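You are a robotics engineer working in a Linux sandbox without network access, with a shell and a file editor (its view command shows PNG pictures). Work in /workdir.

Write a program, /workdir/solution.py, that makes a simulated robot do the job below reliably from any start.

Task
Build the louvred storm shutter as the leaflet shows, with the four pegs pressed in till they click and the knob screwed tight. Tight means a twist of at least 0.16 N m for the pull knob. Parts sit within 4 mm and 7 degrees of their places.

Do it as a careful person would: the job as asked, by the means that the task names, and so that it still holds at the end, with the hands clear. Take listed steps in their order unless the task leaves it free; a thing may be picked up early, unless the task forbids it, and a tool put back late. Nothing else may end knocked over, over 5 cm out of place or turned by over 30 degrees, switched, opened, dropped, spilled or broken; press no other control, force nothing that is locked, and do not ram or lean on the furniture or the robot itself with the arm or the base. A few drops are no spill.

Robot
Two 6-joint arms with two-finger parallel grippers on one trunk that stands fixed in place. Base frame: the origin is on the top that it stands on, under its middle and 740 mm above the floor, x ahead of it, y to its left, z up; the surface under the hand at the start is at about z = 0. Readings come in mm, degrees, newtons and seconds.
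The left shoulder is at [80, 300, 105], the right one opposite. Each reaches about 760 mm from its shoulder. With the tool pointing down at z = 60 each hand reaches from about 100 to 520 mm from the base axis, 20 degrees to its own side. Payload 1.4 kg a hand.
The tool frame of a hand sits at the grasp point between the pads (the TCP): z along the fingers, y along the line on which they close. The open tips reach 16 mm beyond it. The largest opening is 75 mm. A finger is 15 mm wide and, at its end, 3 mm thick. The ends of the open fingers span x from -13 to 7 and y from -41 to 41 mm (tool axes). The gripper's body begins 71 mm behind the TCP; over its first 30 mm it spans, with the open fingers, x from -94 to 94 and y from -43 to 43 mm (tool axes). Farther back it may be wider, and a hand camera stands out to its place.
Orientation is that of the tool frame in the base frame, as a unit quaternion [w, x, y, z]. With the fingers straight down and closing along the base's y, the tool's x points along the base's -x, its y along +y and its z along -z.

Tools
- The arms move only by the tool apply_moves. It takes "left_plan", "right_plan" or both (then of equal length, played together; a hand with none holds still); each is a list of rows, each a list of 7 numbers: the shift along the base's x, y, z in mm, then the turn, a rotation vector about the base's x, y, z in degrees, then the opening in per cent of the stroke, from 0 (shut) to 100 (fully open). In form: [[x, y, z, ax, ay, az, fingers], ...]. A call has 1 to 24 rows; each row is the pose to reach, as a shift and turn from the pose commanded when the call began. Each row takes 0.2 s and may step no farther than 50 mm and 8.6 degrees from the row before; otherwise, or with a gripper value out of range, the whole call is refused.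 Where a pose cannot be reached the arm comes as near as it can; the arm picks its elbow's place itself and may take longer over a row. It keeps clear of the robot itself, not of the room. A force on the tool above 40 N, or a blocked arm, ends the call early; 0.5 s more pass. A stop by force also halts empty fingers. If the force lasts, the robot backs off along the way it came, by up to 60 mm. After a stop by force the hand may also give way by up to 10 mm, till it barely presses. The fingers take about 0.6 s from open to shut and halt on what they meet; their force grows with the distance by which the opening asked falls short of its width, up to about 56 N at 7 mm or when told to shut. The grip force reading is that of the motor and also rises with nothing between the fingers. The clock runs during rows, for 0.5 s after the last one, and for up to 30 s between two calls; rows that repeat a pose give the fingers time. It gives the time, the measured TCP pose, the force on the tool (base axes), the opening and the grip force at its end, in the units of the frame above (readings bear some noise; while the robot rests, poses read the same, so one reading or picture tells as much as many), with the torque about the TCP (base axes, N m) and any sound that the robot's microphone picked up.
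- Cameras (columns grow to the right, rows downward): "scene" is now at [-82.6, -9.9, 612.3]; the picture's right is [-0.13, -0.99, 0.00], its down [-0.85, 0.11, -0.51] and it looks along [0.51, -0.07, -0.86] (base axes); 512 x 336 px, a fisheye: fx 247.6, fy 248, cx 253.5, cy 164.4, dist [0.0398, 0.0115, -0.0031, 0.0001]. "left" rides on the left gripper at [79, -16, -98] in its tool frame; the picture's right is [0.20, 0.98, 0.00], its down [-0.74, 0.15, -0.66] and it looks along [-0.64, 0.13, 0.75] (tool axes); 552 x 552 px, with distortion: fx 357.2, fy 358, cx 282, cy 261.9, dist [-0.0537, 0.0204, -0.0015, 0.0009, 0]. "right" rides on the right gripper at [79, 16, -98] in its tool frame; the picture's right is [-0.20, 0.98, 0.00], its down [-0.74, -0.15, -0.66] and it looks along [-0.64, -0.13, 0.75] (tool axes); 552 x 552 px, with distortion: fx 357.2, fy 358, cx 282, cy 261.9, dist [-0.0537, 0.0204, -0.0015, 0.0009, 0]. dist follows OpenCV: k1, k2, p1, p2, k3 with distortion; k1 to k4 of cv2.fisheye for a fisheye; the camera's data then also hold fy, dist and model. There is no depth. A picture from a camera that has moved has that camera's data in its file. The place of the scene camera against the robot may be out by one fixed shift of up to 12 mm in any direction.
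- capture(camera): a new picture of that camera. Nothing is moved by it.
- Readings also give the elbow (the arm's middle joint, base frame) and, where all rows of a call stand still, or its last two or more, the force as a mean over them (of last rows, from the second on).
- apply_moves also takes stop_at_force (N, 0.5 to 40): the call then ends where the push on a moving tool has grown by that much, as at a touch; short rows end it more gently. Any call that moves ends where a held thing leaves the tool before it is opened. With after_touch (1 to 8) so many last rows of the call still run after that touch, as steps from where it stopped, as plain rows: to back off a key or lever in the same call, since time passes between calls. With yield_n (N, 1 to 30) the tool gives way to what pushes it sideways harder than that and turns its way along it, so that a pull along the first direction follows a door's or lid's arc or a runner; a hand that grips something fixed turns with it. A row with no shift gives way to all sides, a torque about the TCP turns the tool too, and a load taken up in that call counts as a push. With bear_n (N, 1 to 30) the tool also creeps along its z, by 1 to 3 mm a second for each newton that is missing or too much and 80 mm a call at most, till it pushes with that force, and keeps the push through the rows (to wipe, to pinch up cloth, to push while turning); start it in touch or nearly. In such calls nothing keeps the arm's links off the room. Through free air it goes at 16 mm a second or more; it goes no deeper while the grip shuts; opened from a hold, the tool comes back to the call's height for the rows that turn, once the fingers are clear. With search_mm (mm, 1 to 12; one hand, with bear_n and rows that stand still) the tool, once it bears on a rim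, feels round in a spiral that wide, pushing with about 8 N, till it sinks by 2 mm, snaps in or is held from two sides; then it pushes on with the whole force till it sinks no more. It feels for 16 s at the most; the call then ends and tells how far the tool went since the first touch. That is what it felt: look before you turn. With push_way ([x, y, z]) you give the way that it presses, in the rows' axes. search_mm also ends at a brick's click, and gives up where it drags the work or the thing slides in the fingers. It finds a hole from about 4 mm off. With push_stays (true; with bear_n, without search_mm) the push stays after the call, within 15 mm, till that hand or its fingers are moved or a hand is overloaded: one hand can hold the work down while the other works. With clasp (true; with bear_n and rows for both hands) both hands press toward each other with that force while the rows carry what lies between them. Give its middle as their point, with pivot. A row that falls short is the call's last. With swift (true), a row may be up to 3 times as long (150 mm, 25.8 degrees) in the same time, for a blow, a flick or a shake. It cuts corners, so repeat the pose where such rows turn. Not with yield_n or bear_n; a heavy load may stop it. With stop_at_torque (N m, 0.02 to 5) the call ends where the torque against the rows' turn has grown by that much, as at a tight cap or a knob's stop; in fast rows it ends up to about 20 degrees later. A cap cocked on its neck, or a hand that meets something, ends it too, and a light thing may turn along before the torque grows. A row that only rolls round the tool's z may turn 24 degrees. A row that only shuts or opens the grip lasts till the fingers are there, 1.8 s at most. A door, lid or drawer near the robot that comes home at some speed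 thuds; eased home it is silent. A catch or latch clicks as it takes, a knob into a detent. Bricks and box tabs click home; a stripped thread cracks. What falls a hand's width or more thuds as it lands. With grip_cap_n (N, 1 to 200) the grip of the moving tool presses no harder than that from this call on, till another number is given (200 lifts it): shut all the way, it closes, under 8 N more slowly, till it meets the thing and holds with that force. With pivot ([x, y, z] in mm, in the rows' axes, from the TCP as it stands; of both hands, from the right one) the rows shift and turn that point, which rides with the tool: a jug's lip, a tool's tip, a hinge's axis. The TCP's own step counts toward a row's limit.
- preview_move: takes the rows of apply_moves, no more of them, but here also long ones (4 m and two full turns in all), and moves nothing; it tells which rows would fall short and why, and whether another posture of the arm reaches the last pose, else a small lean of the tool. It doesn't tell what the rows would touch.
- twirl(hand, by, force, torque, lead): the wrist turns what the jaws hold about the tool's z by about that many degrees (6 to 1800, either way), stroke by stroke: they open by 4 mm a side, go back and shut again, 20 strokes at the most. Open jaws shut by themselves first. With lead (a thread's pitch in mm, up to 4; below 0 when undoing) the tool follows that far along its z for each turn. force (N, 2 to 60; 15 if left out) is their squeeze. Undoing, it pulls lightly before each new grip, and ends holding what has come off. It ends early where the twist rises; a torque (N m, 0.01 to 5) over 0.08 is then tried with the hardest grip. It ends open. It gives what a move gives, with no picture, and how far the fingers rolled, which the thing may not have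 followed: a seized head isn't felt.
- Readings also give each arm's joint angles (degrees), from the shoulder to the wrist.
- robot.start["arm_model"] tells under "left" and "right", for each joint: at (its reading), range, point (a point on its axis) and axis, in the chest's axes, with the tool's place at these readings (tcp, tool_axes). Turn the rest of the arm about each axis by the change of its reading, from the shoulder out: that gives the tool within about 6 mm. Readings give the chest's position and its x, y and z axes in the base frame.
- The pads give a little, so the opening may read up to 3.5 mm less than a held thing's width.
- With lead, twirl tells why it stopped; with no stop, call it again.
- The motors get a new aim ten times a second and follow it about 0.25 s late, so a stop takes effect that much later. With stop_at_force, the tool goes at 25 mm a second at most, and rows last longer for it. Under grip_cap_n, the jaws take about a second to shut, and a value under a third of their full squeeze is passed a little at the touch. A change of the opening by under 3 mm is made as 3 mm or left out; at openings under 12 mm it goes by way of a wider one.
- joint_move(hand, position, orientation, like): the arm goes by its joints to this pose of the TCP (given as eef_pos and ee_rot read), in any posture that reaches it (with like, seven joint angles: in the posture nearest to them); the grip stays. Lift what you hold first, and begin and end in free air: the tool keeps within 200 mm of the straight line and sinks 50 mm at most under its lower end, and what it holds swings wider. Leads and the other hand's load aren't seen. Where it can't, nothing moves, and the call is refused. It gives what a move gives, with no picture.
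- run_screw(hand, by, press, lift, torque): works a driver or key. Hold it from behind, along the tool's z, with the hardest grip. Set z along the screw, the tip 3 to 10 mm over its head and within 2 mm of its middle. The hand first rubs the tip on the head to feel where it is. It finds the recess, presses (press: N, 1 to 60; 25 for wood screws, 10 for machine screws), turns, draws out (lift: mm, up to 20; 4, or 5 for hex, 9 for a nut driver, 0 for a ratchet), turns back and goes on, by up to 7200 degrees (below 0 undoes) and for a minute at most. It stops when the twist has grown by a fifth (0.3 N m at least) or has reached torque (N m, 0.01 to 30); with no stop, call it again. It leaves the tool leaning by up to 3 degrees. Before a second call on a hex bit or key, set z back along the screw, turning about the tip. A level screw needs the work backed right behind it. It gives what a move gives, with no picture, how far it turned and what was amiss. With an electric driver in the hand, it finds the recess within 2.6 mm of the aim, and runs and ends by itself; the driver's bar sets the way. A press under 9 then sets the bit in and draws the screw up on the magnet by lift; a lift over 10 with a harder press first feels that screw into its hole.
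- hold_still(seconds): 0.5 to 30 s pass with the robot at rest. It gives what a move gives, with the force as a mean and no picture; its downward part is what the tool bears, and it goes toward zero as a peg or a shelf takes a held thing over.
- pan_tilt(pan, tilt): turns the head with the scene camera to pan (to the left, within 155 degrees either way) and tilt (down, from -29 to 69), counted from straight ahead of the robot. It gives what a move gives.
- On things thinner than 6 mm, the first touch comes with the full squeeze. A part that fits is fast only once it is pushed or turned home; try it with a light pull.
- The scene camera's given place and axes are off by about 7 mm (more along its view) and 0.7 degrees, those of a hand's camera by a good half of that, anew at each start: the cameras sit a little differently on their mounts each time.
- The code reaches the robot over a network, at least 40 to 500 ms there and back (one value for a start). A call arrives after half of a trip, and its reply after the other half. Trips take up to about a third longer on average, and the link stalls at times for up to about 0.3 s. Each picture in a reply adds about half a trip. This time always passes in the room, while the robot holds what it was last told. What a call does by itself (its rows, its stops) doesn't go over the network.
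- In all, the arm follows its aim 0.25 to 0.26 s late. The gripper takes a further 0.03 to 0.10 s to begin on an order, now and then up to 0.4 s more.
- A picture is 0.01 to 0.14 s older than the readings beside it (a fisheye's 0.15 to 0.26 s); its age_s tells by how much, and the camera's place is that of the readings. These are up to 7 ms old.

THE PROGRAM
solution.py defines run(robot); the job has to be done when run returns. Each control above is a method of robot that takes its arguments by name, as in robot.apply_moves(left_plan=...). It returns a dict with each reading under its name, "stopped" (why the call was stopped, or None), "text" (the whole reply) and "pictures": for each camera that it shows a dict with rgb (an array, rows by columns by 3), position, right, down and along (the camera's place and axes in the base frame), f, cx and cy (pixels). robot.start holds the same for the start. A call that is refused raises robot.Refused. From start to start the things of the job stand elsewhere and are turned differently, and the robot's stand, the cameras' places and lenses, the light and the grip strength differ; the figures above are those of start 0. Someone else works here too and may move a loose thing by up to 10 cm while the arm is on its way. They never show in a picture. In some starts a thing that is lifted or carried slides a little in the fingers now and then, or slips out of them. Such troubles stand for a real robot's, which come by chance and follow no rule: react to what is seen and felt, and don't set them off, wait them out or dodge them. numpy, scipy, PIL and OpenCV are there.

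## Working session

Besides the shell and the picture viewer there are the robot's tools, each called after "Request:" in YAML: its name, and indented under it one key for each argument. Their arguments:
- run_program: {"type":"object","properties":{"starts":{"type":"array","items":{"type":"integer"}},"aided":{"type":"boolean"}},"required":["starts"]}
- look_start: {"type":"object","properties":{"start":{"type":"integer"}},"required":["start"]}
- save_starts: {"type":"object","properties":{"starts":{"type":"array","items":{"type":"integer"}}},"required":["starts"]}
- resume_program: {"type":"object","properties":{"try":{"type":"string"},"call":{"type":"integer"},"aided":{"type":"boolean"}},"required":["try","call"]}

Start 0 reads:
t: 0.0
left_eef_pos: [400.3, 292.0, 115.2]
left_ee_rot: [0.002, -0.003, 1.0, -0.01]
left_wrist_force: [0.7, -0.4, 0.0]
left_torque: [0.0, -0.02, 0.02]
left_width: 75.0
left_finger_force: 0.0
left_joint angles: [0.6, 24.9, 0.0, 76.3, 78.5, 88.9, 1.1]
left_elbow: [190.9, 298.1, 344.1]
right_eef_pos: [398.4, -291.9, 122.5]
right_ee_rot: [-0.005, 0.002, 1.0, 0.011]
right_wrist_force: [0.1, 0.2, -0.8]
right_torque: [0.05, 0.01, 0.03]
right_width: 75.0
right_finger_force: 0.0
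right_joint angles: [0.6, 25.5, 0.0, 74.0, 81.1, 88.7, 0.8]
right_elbow: [194.1, -298.9, 342.9]
chest position: [0.1, 0.0, 105.0]
chest axes: [[1.0, 0.0, 0.0], [0.0, 1.0, 0.0], [0.0, 0.0, 1.0]]
head pan, tilt: [-7.3, 59.1]
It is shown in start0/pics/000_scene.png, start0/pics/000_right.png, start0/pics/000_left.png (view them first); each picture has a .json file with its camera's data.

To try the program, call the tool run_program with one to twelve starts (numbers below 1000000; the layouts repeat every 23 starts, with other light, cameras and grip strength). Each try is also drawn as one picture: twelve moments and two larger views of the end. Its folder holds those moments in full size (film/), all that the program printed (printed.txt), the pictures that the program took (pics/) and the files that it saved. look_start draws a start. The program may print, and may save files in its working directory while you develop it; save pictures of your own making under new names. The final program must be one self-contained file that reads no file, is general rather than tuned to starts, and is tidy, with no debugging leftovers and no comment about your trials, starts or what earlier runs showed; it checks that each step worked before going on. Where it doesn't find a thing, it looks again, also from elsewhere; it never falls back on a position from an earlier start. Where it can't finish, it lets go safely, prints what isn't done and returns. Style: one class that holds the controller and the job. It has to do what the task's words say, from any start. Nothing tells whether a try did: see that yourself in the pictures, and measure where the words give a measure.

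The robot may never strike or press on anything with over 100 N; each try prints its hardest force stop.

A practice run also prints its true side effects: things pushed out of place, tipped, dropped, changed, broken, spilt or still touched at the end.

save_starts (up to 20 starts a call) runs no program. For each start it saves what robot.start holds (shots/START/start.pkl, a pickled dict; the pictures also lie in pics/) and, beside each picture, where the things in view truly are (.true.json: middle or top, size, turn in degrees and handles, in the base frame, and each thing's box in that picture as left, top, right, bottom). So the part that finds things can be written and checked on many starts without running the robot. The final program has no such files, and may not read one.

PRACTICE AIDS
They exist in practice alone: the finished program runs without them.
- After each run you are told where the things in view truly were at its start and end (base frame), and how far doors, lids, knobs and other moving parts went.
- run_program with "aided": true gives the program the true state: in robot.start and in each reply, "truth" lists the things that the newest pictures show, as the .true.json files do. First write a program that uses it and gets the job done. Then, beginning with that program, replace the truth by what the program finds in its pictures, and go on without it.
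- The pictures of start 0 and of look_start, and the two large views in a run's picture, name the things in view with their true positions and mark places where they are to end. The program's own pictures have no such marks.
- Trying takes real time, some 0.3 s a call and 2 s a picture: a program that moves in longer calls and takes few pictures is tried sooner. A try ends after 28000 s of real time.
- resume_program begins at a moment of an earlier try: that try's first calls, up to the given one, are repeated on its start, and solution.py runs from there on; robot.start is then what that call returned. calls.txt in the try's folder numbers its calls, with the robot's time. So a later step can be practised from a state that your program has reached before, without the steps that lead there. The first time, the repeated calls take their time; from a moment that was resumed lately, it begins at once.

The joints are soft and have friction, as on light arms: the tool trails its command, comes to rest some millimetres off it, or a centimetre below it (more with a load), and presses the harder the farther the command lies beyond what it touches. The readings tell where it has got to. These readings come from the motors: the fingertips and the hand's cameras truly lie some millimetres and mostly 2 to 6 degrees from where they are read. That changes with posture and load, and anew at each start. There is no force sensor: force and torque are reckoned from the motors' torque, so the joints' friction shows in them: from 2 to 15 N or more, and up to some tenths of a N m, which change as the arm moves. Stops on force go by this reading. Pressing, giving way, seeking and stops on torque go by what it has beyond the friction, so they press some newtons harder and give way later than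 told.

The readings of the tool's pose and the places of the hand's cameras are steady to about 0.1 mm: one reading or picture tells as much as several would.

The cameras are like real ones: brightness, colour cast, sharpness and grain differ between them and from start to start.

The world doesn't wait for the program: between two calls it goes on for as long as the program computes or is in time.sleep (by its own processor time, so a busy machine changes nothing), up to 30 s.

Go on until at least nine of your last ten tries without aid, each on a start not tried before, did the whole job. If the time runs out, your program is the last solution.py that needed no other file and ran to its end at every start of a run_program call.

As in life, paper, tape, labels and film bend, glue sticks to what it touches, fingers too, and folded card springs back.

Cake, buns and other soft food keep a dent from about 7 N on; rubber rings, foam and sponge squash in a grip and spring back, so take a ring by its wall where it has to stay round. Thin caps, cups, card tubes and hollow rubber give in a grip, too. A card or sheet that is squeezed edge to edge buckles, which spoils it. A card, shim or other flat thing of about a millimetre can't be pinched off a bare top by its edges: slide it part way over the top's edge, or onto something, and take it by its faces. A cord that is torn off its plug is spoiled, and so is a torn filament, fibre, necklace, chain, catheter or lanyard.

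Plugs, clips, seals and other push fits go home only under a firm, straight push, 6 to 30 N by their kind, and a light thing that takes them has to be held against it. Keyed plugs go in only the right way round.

```bash
cd /workdir; ls -laR . | head -50; for f in start0/pics/*.json; do echo $f; cat $f; echo; done; nproc; free -g; python3 -c "import cv2, numpy, scipy; print(cv2.__version__, numpy.__version__, scipy.__version__)"
```

```text
.:
total 16
drwxr-xr-x  4 agent agent 4096 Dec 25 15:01 .
drwxr-xr-x 22 root  root  4096 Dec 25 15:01 ..
drwxr-xr-x  2 agent agent 4096 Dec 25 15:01 pics
drwxr-xr-x  3 agent agent 4096 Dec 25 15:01 start0

./pics:
total 8
drwxr-xr-x 2 agent agent 4096 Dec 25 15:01 .
drwxr-xr-x 4 agent agent 4096 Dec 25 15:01 ..

./start0:
total 12
drwxr-xr-x 3 agent agent 4096 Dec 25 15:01 .
drwxr-xr-x 4 agent agent 4096 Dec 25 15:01 ..
drwxr-xr-x 2 agent agent 4096 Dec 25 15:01 pics

./start0/pics:
total 1020
drwxr-xr-x 2 agent agent   4096 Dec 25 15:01 .
drwxr-xr-x 3 agent agent   4096 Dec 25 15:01 ..
-rw-r--r-- 1 agent agent    274 Jan  1  1970 000_left.json
-rw-r--r-- 1 agent agent 401404 Jan  1  1970 000_left.png
-rw-r--r-- 1 agent agent    273 Jan  1  1970 000_right.json
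-rw-r--r-- 1 agent agent 338881 Jan  1  1970 000_right.png
-rw-r--r-- 1 agent agent    271 Jan  1  1970 000_scene.json
-rw-r--r-- 1 agent agent 279082 Jan  1  1970 000_scene.png
start0/pics/000_left.json
{"position": [322.2, 276.9, 211.7], "right": [-0.211, 0.9773, -0.0199], "down": [0.7362, 0.1723, 0.6545], "along": [0.6431, 0.1235, -0.7559], "f": 357.2, "cx": 282.0, "cy": 261.9, "fy": 358.0, "dist": [-0.0537, 0.0204, -0.0015, 0.0009, 0], "model": "radial", "age_s": 0.029}
start0/pics/000_right.json
{"position": [320.2, -277.8, 221.9], "right": [0.2063, 0.9783, 0.0185], "down": [0.746, -0.1696, 0.644], "along": [0.6331, -0.119, -0.7648], "f": 357.2, "cx": 282.0, "cy": 261.9, "fy": 358.0, "dist": [-0.0537, 0.0204, -0.0015, 0.0009, 0], "model": "radial", "age_s": 0.028}
start0/pics/000_scene.json
{"position": [-82.6, -9.9, 612.3], "right": [-0.1279, -0.9918, 0.0], "down": [-0.8508, 0.1097, -0.5139], "along": [0.5097, -0.0657, -0.8578], "f": 247.6, "cx": 253.5, "cy": 164.4, "fy": 248.0, "dist": [0.0398, 0.0115, -0.0031, 0.0001], "model": "fisheye", "age_s": 0.206}
2
               total        used        free      shared  buff/cache   available
Mem:               3           0           3           0           0           3
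Swap:              0           0           0
4.12.0 2.3.5 1.16.1
```

View /workdir/start0/pics/000_scene.png

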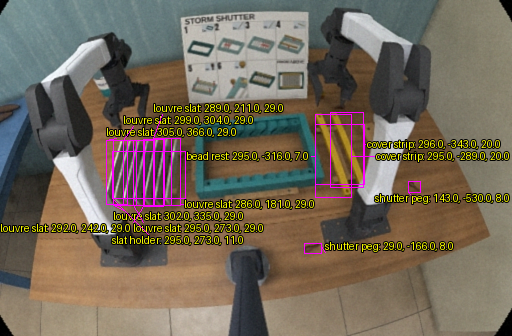

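View /workdir/start0/pics/000_right.png

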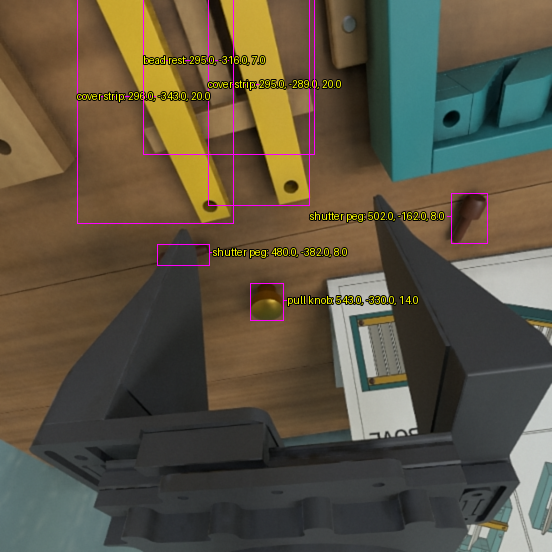

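View /workdir/start0/pics/000_left.png

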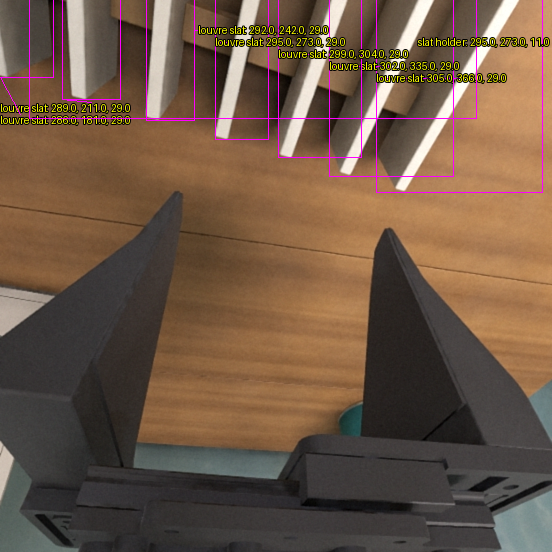

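Request:
save_starts:
  starts: [0,1,2,3,4,5,6,7,8,9,10,11]

```text
shots/0: start.pkl, pics/000_scene.true.json, pics/000_right.true.json, pics/000_left.true.json
shots/1: start.pkl, pics/000_scene.true.json, pics/000_right.true.json, pics/000_left.true.json
shots/2: start.pkl, pics/000_scene.true.json, pics/000_right.true.json, pics/000_left.true.json
shots/3: start.pkl, pics/000_scene.true.json, pics/000_right.true.json, pics/000_left.true.json
shots/4: start.pkl, pics/000_scene.true.json, pics/000_right.true.json, pics/000_left.true.json
shots/5: start.pkl, pics/000_scene.true.json, pics/000_right.true.json, pics/000_left.true.json
shots/6: start.pkl, pics/000_scene.true.json, pics/000_right.true.json, pics/000_left.true.json
shots/7: start.pkl, pics/000_scene.true.json, pics/000_right.true.json, pics/000_left.true.json
shots/8: start.pkl, pics/000_scene.true.json, pics/000_right.true.json, pics/000_left.true.json
shots/9: start.pkl, pics/000_scene.true.json, pics/000_right.true.json, pics/000_left.true.json
shots/10: start.pkl, pics/000_scene.true.json, pics/000_right.true.json, pics/000_left.true.json
shots/11: start.pkl, pics/000_scene.true.json, pics/000_right.true.json, pics/000_left.true.json
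```

Request:
save_starts:
  starts: [12,13,14,15,16,17,18,19,20,21,22]

```text
shots/12: start.pkl, pics/000_scene.true.json, pics/000_right.true.json, pics/000_left.true.json
shots/13: start.pkl, pics/000_scene.true.json, pics/000_right.true.json, pics/000_left.true.json
shots/14: start.pkl, pics/000_scene.true.json, pics/000_right.true.json, pics/000_left.true.json
shots/15: start.pkl, pics/000_scene.true.json, pics/000_right.true.json, pics/000_left.true.json
shots/16: start.pkl, pics/000_scene.true.json, pics/000_right.true.json, pics/000_left.true.json
shots/17: start.pkl, pics/000_scene.true.json, pics/000_right.true.json, pics/000_left.true.json
shots/18: start.pkl, pics/000_scene.true.json, pics/000_right.true.json, pics/000_left.true.json
shots/19: start.pkl, pics/000_scene.true.json, pics/000_right.true.json, pics/000_left.true.json
shots/20: start.pkl, pics/000_scene.true.json, pics/000_right.true.json, pics/000_left.true.json
shots/21: start.pkl, pics/000_scene.true.json, pics/000_right.true.json, pics/000_left.true.json
shots/22: start.pkl, pics/000_scene.true.json, pics/000_right.true.json, pics/000_left.true.json
```

```bash
cd /workdir; ls shots/0 shots/0/pics; cat shots/0/pics/000_scene.true.json; echo; cat shots/0/pics/000_right.true.json; echo;  cat shots/0/pics/000_left.true.json; python3 -c "
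import pickle
d=pickle.load(open('shots/0/start.pkl','rb'))
for k,v in d.items():
    if k=='pictures':
        for c,p in v.items(): print(c,{a:(b if a!='rgb' else b.shape) for a,b in p.items()})
    else: print(k,v)
"
```

```text
shots/0:
pics
start.pkl

shots/0/pics:
000_left.json
000_left.png
000_left.true.json
000_right.json
000_right.png
000_right.true.json
000_scene.json
000_scene.png
000_scene.true.json
{"time_s": 0.0, "things": [{"name": "louvre slat", "centre": [305.0, 366.0, 29.0], "size": [6.0, 197.0, 41.0], "yaw": -96.0, "tilt": 0, "foot_top_z": [8.0, 49.0], "box": [106, 140, 127, 204]}, {"name": "louvre slat", "centre": [302.0, 335.0, 29.0], "size": [6.0, 197.0, 41.0], "yaw": -96.0, "tilt": 0, "foot_top_z": [8.0, 49.0], "box": [113, 140, 136, 205]}, {"name": "louvre slat", "centre": [299.0, 304.0, 29.0], "size": [6.0, 197.0, 41.0], "yaw": -96.0, "tilt": 0, "foot_top_z": [8.0, 49.0], "box": [123, 140, 144, 205]}, {"name": "louvre slat", "centre": [295.0, 273.0, 29.0], "size": [6.0, 197.0, 41.0], "yaw": -96.0, "tilt": 0, "foot_top_z": [8.0, 49.0], "box": [133, 140, 154, 205]}, {"name": "louvre slat", "centre": [292.0, 242.0, 29.0], "size": [6.0, 197.0, 41.0], "yaw": -96.0, "tilt": 0, "foot_top_z": [8.0, 49.0], "box": [143, 139, 163, 206]}, {"name": "louvre slat", "centre": [289.0, 211.0, 29.0], "size": [6.0, 197.0, 41.0], "yaw": -96.0, "tilt": 0, "foot_top_z": [8.0, 49.0], "box": [153, 138, 171, 205]}, {"name": "louvre slat", "centre": [286.0, 181.0, 29.0], "size": [6.0, 197.0, 41.0], "yaw": -96.0, "tilt": 0, "foot_top_z": [8.0, 49.0], "box": [164, 138, 180, 205]}, {"name": "cover strip", "centre": [295.0, -289.0, 20.0], "size": [294.0, 20.0, 12.0], "yaw": 1.0, "tilt": 0, "foot_top_z": [14.0, 26.0], "box": [315, 114, 351, 197]}, {"name": "cover strip", "centre":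 [296.0, -343.0, 20.0], "size": [294.0, 20.0, 12.0], "yaw": 1.0, "tilt": 0, "foot_top_z": [14.0, 26.0], "box": [330, 112, 363, 187]}, {"name": "shutter peg", "centre": [480.0, -382.0, 8.0], "size": [16.0, 16.0, 41.0], "yaw": 97.0, "tilt": 90, "foot_top_z": [0.0, 16.0]}, {"name": "shutter peg", "centre": [29.0, -166.0, 8.0], "size": [16.0, 16.0, 41.0], "yaw": -167.0, "tilt": 90, "foot_top_z": [-2.0, 18.0], "box": [304, 243, 321, 253]}, {"name": "shutter peg", "centre": [143.0, -530.0, 8.0], "size": [16.0, 16.0, 41.0], "yaw": 126.0, "tilt": 90, "foot_top_z": [-2.0, 18.0], "box": [408, 181, 420, 192]}, {"name": "shutter peg", "centre": [502.0, -162.0, 8.0], "size": [16.0, 16.0, 41.0], "yaw": 72.0, "tilt": 90, "foot_top_z": [-2.0, 18.0]}, {"name": "pull knob", "centre": [543.0, -330.0, 14.0], "size": [28.0, 28.0, 28.0], "yaw": -124.0, "tilt": 0, "foot_top_z": [0.0, 28.0]}, {"name": "slat holder", "centre": [295.0, 273.0, 11.0], "size": [222.0, 140.0, 22.0], "yaw": -96.0, "tilt": 0, "foot_top_z": [0.0, 22.0], "box": [112, 151, 185, 198]}, {"name": "bead rest", "centre": [295.0, -316.0, 7.0], "size": [100.0, 196.0, 14.0], "yaw": -89.0, "tilt": 0, "foot_top_z": [0.0, 14.0], "box": [315, 124, 364, 184]}]}
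{"time_s": 0.0, "things": [{"name": "louvre slat", "centre": [305.0, 366.0, 29.0], "size": [6.0, 197.0, 41.0], "yaw": -96.0, "tilt": 0, "foot_top_z": [8.0, 49.0]}, {"name": "louvre slat", "centre": [302.0, 335.0, 29.0], "size": [6.0, 197.0, 41.0], "yaw": -96.0, "tilt": 0, "foot_top_z": [8.0, 49.0]}, {"name": "louvre slat", "centre": [299.0, 304.0, 29.0], "size": [6.0, 197.0, 41.0], "yaw": -96.0, "tilt": 0, "foot_top_z": [8.0, 49.0]}, {"name": "louvre slat", "centre": [295.0, 273.0, 29.0], "size": [6.0, 197.0, 41.0], "yaw": -96.0, "tilt": 0, "foot_top_z": [8.0, 49.0]}, {"name": "louvre slat", "centre": [292.0, 242.0, 29.0], "size": [6.0, 197.0, 41.0], "yaw": -96.0, "tilt": 0, "foot_top_z": [8.0, 49.0]}, {"name": "louvre slat", "centre": [289.0, 211.0, 29.0], "size": [6.0, 197.0, 41.0], "yaw": -96.0, "tilt": 0, "foot_top_z": [8.0, 49.0]}, {"name": "louvre slat", "centre": [286.0, 181.0, 29.0], "size": [6.0, 197.0, 41.0], "yaw": -96.0, "tilt": 0, "foot_top_z": [8.0, 49.0]}, {"name": "cover strip", "centre": [295.0, -289.0, 20.0], "size": [294.0, 20.0, 12.0], "yaw": 1.0, "tilt": 0, "foot_top_z": [14.0, 26.0], "box": [208, -37, 309, 205]}, {"name": "cover strip", "centre": [296.0, -343.0, 20.0], "size": [294.0, 20.0, 12.0], "yaw": 1.0, "tilt": 0, "foot_top_z": [14.0, 26.0], "box": [77, -36, 233, 223]}, {"name": "shutter peg", "centre": [480.0, -382.0, 8.0], "size": [16.0, 16.0, 41.0], "yaw": 97.0, "tilt": 90, "foot_top_z": [0.0, 16.0], "box": [157, 244, 209, 265]}, {"name": "shutter peg", "centre": [29.0, -166.0, 8.0], "size": [16.0, 16.0, 41.0], "yaw": -167.0, "tilt": 90, "foot_top_z": [-2.0, 18.0]}, {"name": "shutter peg", "centre": [143.0, -530.0, 8.0], "size": [16.0, 16.0, 41.0], "yaw": 126.0, "tilt": 90, "foot_top_z": [-2.0, 18.0]}, {"name": "shutter peg", "centre": [502.0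, -162.0, 8.0], "size": [16.0, 16.0, 41.0], "yaw": 72.0, "tilt": 90, "foot_top_z": [-2.0, 18.0], "box": [451, 193, 487, 243]}, {"name": "pull knob", "centre": [543.0, -330.0, 14.0], "size": [28.0, 28.0, 28.0], "yaw": -124.0, "tilt": 0, "foot_top_z": [0.0, 28.0], "box": [250, 283, 283, 320]}, {"name": "slat holder", "centre": [295.0, 273.0, 11.0], "size": [222.0, 140.0, 22.0], "yaw": -96.0, "tilt": 0, "foot_top_z": [0.0, 22.0]}, {"name": "bead rest", "centre": [295.0, -316.0, 7.0], "size": [100.0, 196.0, 14.0], "yaw": -89.0, "tilt": 0, "foot_top_z": [0.0, 14.0], "box": [143, -37, 314, 154]}]}
{"time_s": 0.0, "things": [{"name": "louvre slat", "centre": [305.0, 366.0, 29.0], "size": [6.0, 197.0, 41.0], "yaw": -96.0, "tilt": 0, "foot_top_z": [8.0, 49.0], "box": [376, -36, 542, 192]}, {"name": "louvre slat", "centre": [302.0, 335.0, 29.0], "size": [6.0, 197.0, 41.0], "yaw": -96.0, "tilt": 0, "foot_top_z": [8.0, 49.0], "box": [329, -37, 453, 176]}, {"name": "louvre slat", "centre": [299.0, 304.0, 29.0], "size": [6.0, 197.0, 41.0], "yaw": -96.0, "tilt": 0, "foot_top_z": [8.0, 49.0], "box": [278, -37, 361, 157]}, {"name": "louvre slat", "centre": [295.0, 273.0, 29.0], "size": [6.0, 197.0, 41.0], "yaw": -96.0, "tilt": 0, "foot_top_z": [8.0, 49.0], "box": [215, -37, 268, 139]}, {"name": "louvre slat", "centre": [292.0, 242.0, 29.0], "size": [6.0, 197.0, 41.0], "yaw": -96.0, "tilt": 0, "foot_top_z": [8.0, 49.0], "box": [146, -36, 194, 120]}, {"name": "louvre slat", "centre": [289.0, 211.0, 29.0], "size": [6.0, 197.0, 41.0], "yaw": -96.0, "tilt": 0, "foot_top_z": [8.0, 49.0], "box": [62, -35, 120, 99]}, {"name": "louvre slat", "centre": [286.0, 181.0, 29.0], "size": [6.0, 197.0, 41.0], "yaw": -96.0, "tilt": 0, "foot_top_z": [8.0, 49.0], "box": [-13, -35, 53, 77]}, {"name": "cover strip",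 "centre": [295.0, -289.0, 20.0], "size": [294.0, 20.0, 12.0], "yaw": 1.0, "tilt": 0, "foot_top_z": [14.0, 26.0]}, {"name": "cover strip", "centre": [296.0, -343.0, 20.0], "size": [294.0, 20.0, 12.0], "yaw": 1.0, "tilt": 0, "foot_top_z": [14.0, 26.0]}, {"name": "shutter peg", "centre": [480.0, -382.0, 8.0], "size": [16.0, 16.0, 41.0], "yaw": 97.0, "tilt": 90, "foot_top_z": [0.0, 16.0]}, {"name": "shutter peg", "centre": [29.0, -166.0, 8.0], "size": [16.0, 16.0, 41.0], "yaw": -167.0, "tilt": 90, "foot_top_z": [-2.0, 18.0]}, {"name": "shutter peg", "centre": [143.0, -530.0, 8.0], "size": [16.0, 16.0, 41.0], "yaw": 126.0, "tilt": 90, "foot_top_z": [-2.0, 18.0]}, {"name": "shutter peg", "centre": [502.0, -162.0, 8.0], "size": [16.0, 16.0, 41.0], "yaw": 72.0, "tilt": 90, "foot_top_z": [-2.0, 18.0]}, {"name": "pull knob", "centre": [543.0, -330.0, 14.0], "size": [28.0, 28.0, 28.0], "yaw": -124.0, "tilt": 0, "foot_top_z": [0.0, 28.0]}, {"name": "slat holder", "centre": [295.0, 273.0, 11.0], "size": [222.0, 140.0, 22.0], "yaw": -96.0, "tilt": 0, "foot_top_z": [0.0, 22.0], "box": [29, -35, 476, 118]}, {"name": "bead rest", "centre": [295.0, -316.0, 7.0], "size": [100.0, 196.0, 14.0], "yaw": -89.0, "tilt": 0, "foot_top_z": [0.0, 14.0]}]}stopped None
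text t: 0.0
left_eef_pos: [400.3, 292.0, 115.2]
left_ee_rot: [0.002, -0.003, 1.0, -0.01]
left_wrist_force: [0.7, -0.4, 0.0]
left_torque: [0.0, -0.02, 0.02]
left_width: 75.0
left_finger_force: 0.0
left_joint angles: [0.6, 24.9, 0.0, 76.3, 78.5, 88.9, 1.1]
left_elbow: [190.9, 298.1, 344.1]
right_eef_pos: [398.4, -291.9, 122.5]
right_ee_rot: [-0.005, 0.002, 1.0, 0.011]
right_wrist_force: [0.1, 0.2, -0.8]
right_torque: [0.05, 0.01, 0.03]
right_width: 75.0
right_finger_force: 0.0
right_joint angles: [0.6, 25.5, 0.0, 74.0, 81.1, 88.7, 0.8]
right_elbow: [194.1, -298.9, 342.9]
chest position: [0.1, 0.0, 105.0]
chest axes: [[1.0, 0.0, 0.0], [0.0, 1.0, 0.0], [0.0, 0.0, 1.0]]
head pan, tilt: [-7.3, 59.1]
t 0.0
left_eef_pos [400.3, 292.0, 115.2]
left_ee_rot [0.002, -0.003, 1.0, -0.01]
left_wrist_force [0.7, -0.4, 0.0]
left_torque [0.0, -0.02, 0.02]
left_width 75.0
left_finger_force 0.0
left_joint angles [0.6, 24.9, 0.0, 76.3, 78.5, 88.9, 1.1]
left_elbow [190.9, 298.1, 344.1]
right_eef_pos [398.4, -291.9, 122.5]
right_ee_rot [-0.005, 0.002, 1.0, 0.011]
right_wrist_force [0.1, 0.2, -0.8]
right_torque [0.05, 0.01, 0.03]
right_width 75.0
right_finger_force 0.0
right_joint angles [0.6, 25.5, 0.0, 74.0, 81.1, 88.7, 0.8]
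right_elbow [194.1, -298.9, 342.9]
chest position [0.1, 0.0, 105.0]
chest axes [[1.0, 0.0, 0.0], [0.0, 1.0, 0.0], [0.0, 0.0, 1.0]]
head pan, tilt [-7.3, 59.1]
scene {'position': array([-82.6,  -9.9, 612.3]), 'right': array([-0.1279, -0.9918,  0.    ]), 'down': array([-0.8508,  0.1097, -0.5139]), 'along': array([ 0.5097, -0.0657, -0.8578]), 'f': 247.6, 'cx': 253.5, 'cy': 164.4, 'fy': 248.0, 'dist': array([ 0.0398,  0.0115, -0.0031,  0.0001]), 'model': 'fisheye', 'age_s': 0.206, 'rgb': (336, 512, 3)}
right {'position': array([ 320.2, -277.8,  221.9]), 'right': array([0.2063, 0.9783, 0.0185]), 'down': array([ 0.746 , -0.1696,  0.644 ]), 'along': array([ 0.6331, -0.119 , -0.7648]), 'f': 357.2, 'cx': 282.0, 'cy': 261.9, 'fy': 358.0, 'dist': array([-0.0537,  0.0204, -0.0015,  0.0009,  0.    ]), 'model': 'radial', 'age_s': 0.028, 'rgb': (552, 552, 3)}
left {'position': array([322.2, 276.9, 211.7]), 'right': array([-0.211 ,  0.9773, -0.0199]), 'down': array([0.7362, 0.1723, 0.6545]), 'along': array([ 0.6431,  0.1235, -0.7559]), 'f': 357.2, 'cx': 282.0, 'cy': 261.9, 'fy': 358.0, 'dist': array([-0.0537,  0.0204, -0.0015,  0.0009,  0.    ]), 'model': 'radial', 'age_s': 0.029, 'rgb': (552, 552, 3)}
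arm_model {'left': {'at': [0.64, 24.93, 0.0, 76.35, 78.52, 88.88, 1.07], 'range': [[-148.0, 173.0], [-88.0, 118.0], [0.0, 0.0], [2.0, 175.0], [-88.0, 88.0], [2.0, 178.0], [-118.0, 118.0]], 'point': [[60.0, 300.0, -40.9], [80.0, 299.8, 0.0], [80.0, 299.8, 0.0], [191.3, 298.5, 239.4], [443.3, 295.7, 250.4], [483.0, 295.2, 176.5], [443.6, 295.0, 141.1]], 'axis': [[0.0, 0.0, -1.0], [0.0112, 0.9999, 0.0], [0.0, 0.0, 0.0], [0.0112, 0.9999, 0.0], [0.0112, 0.9999, 0.0], [0.9999, -0.0112, 0.0037], [-0.0034, 0.0196, 0.9998]], 'slides': [False, False, False, False, False, False, False], 'tcp': [400.1, 292.1, 10.0], 'tool_axes': [[-1.0, -0.0074, -0.0033], [-0.0074, 0.9998, -0.0197], [0.0034, -0.0196, -0.9998]]}, 'right': {'at': [0.63, 25.48, 0.0, 73.96, 81.14, 88.73, 0.83], 'range': [[-148.0, 173.0], [-88.0, 118.0], [0.0, 0.0], [2.0, 175.0], [-88.0, 88.0], [2.0, 178.0], [-118.0, 118.0]], 'point': [[60.0, -300.0, -40.9], [80.0, -299.8, 0.0], [80.0, -299.8, 0.0], [193.6, -298.5, 238.4], [445.1, -295.7, 257.3], [483.8, -295.3, 182.9], [443.9, -295.0, 148.1]], 'axis': [[0.0, 0.0, 1.0], [-0.011, 0.9999, 0.0], [0.0, 0.0, 0.0], [-0.011, 0.9999, 0.0], [-0.011, 0.9999, 0.0], [-0.9999, -0.011, 0.0102], [-0.0105, 0.0221, -0.9997]], 'slides': [False, False, False, False, False, False, False], 'tcp': [398.6, -291.9, 17.6], 'tool_axes': [[-0.9999, 0.0035, 0.0105], [0.0037, 0.9998, 0.022], [-0.0105, 0.0221, -0.9997]]}}
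```

```bash
cd /workdir; mkdir -p v; python3 -c "
import pickle, numpy as np, cv2
ims=[]
for s in range(23):
    d=pickle.load(open(f'shots/{s}/start.pkl','rb'))
    im=d['pictures']['scene']['rgb'][:,:,::-1].copy()
    cv2.putText(im,str(s),(5,25),0,0.8,(0,0,255),2)
    ims.append(im)
ims.append(ims[0]*0)
for k in range(2):
    rows=[np.hstack(ims[k*12+i*3:k*12+i*3+3]) for i in range(4)]
    cv2.imwrite(f'v/all{k}.png',np.vstack(rows))
d=pickle.load(open(f'shots/0/start.pkl','rb'))
cv2.imwrite('v/s0.png',cv2.resize(d['pictures']['scene']['rgb'][:,:,::-1],None,fx=3,fy=3,interpolation=cv2.INTER_CUBIC))
"
```

```text
(no output)
```

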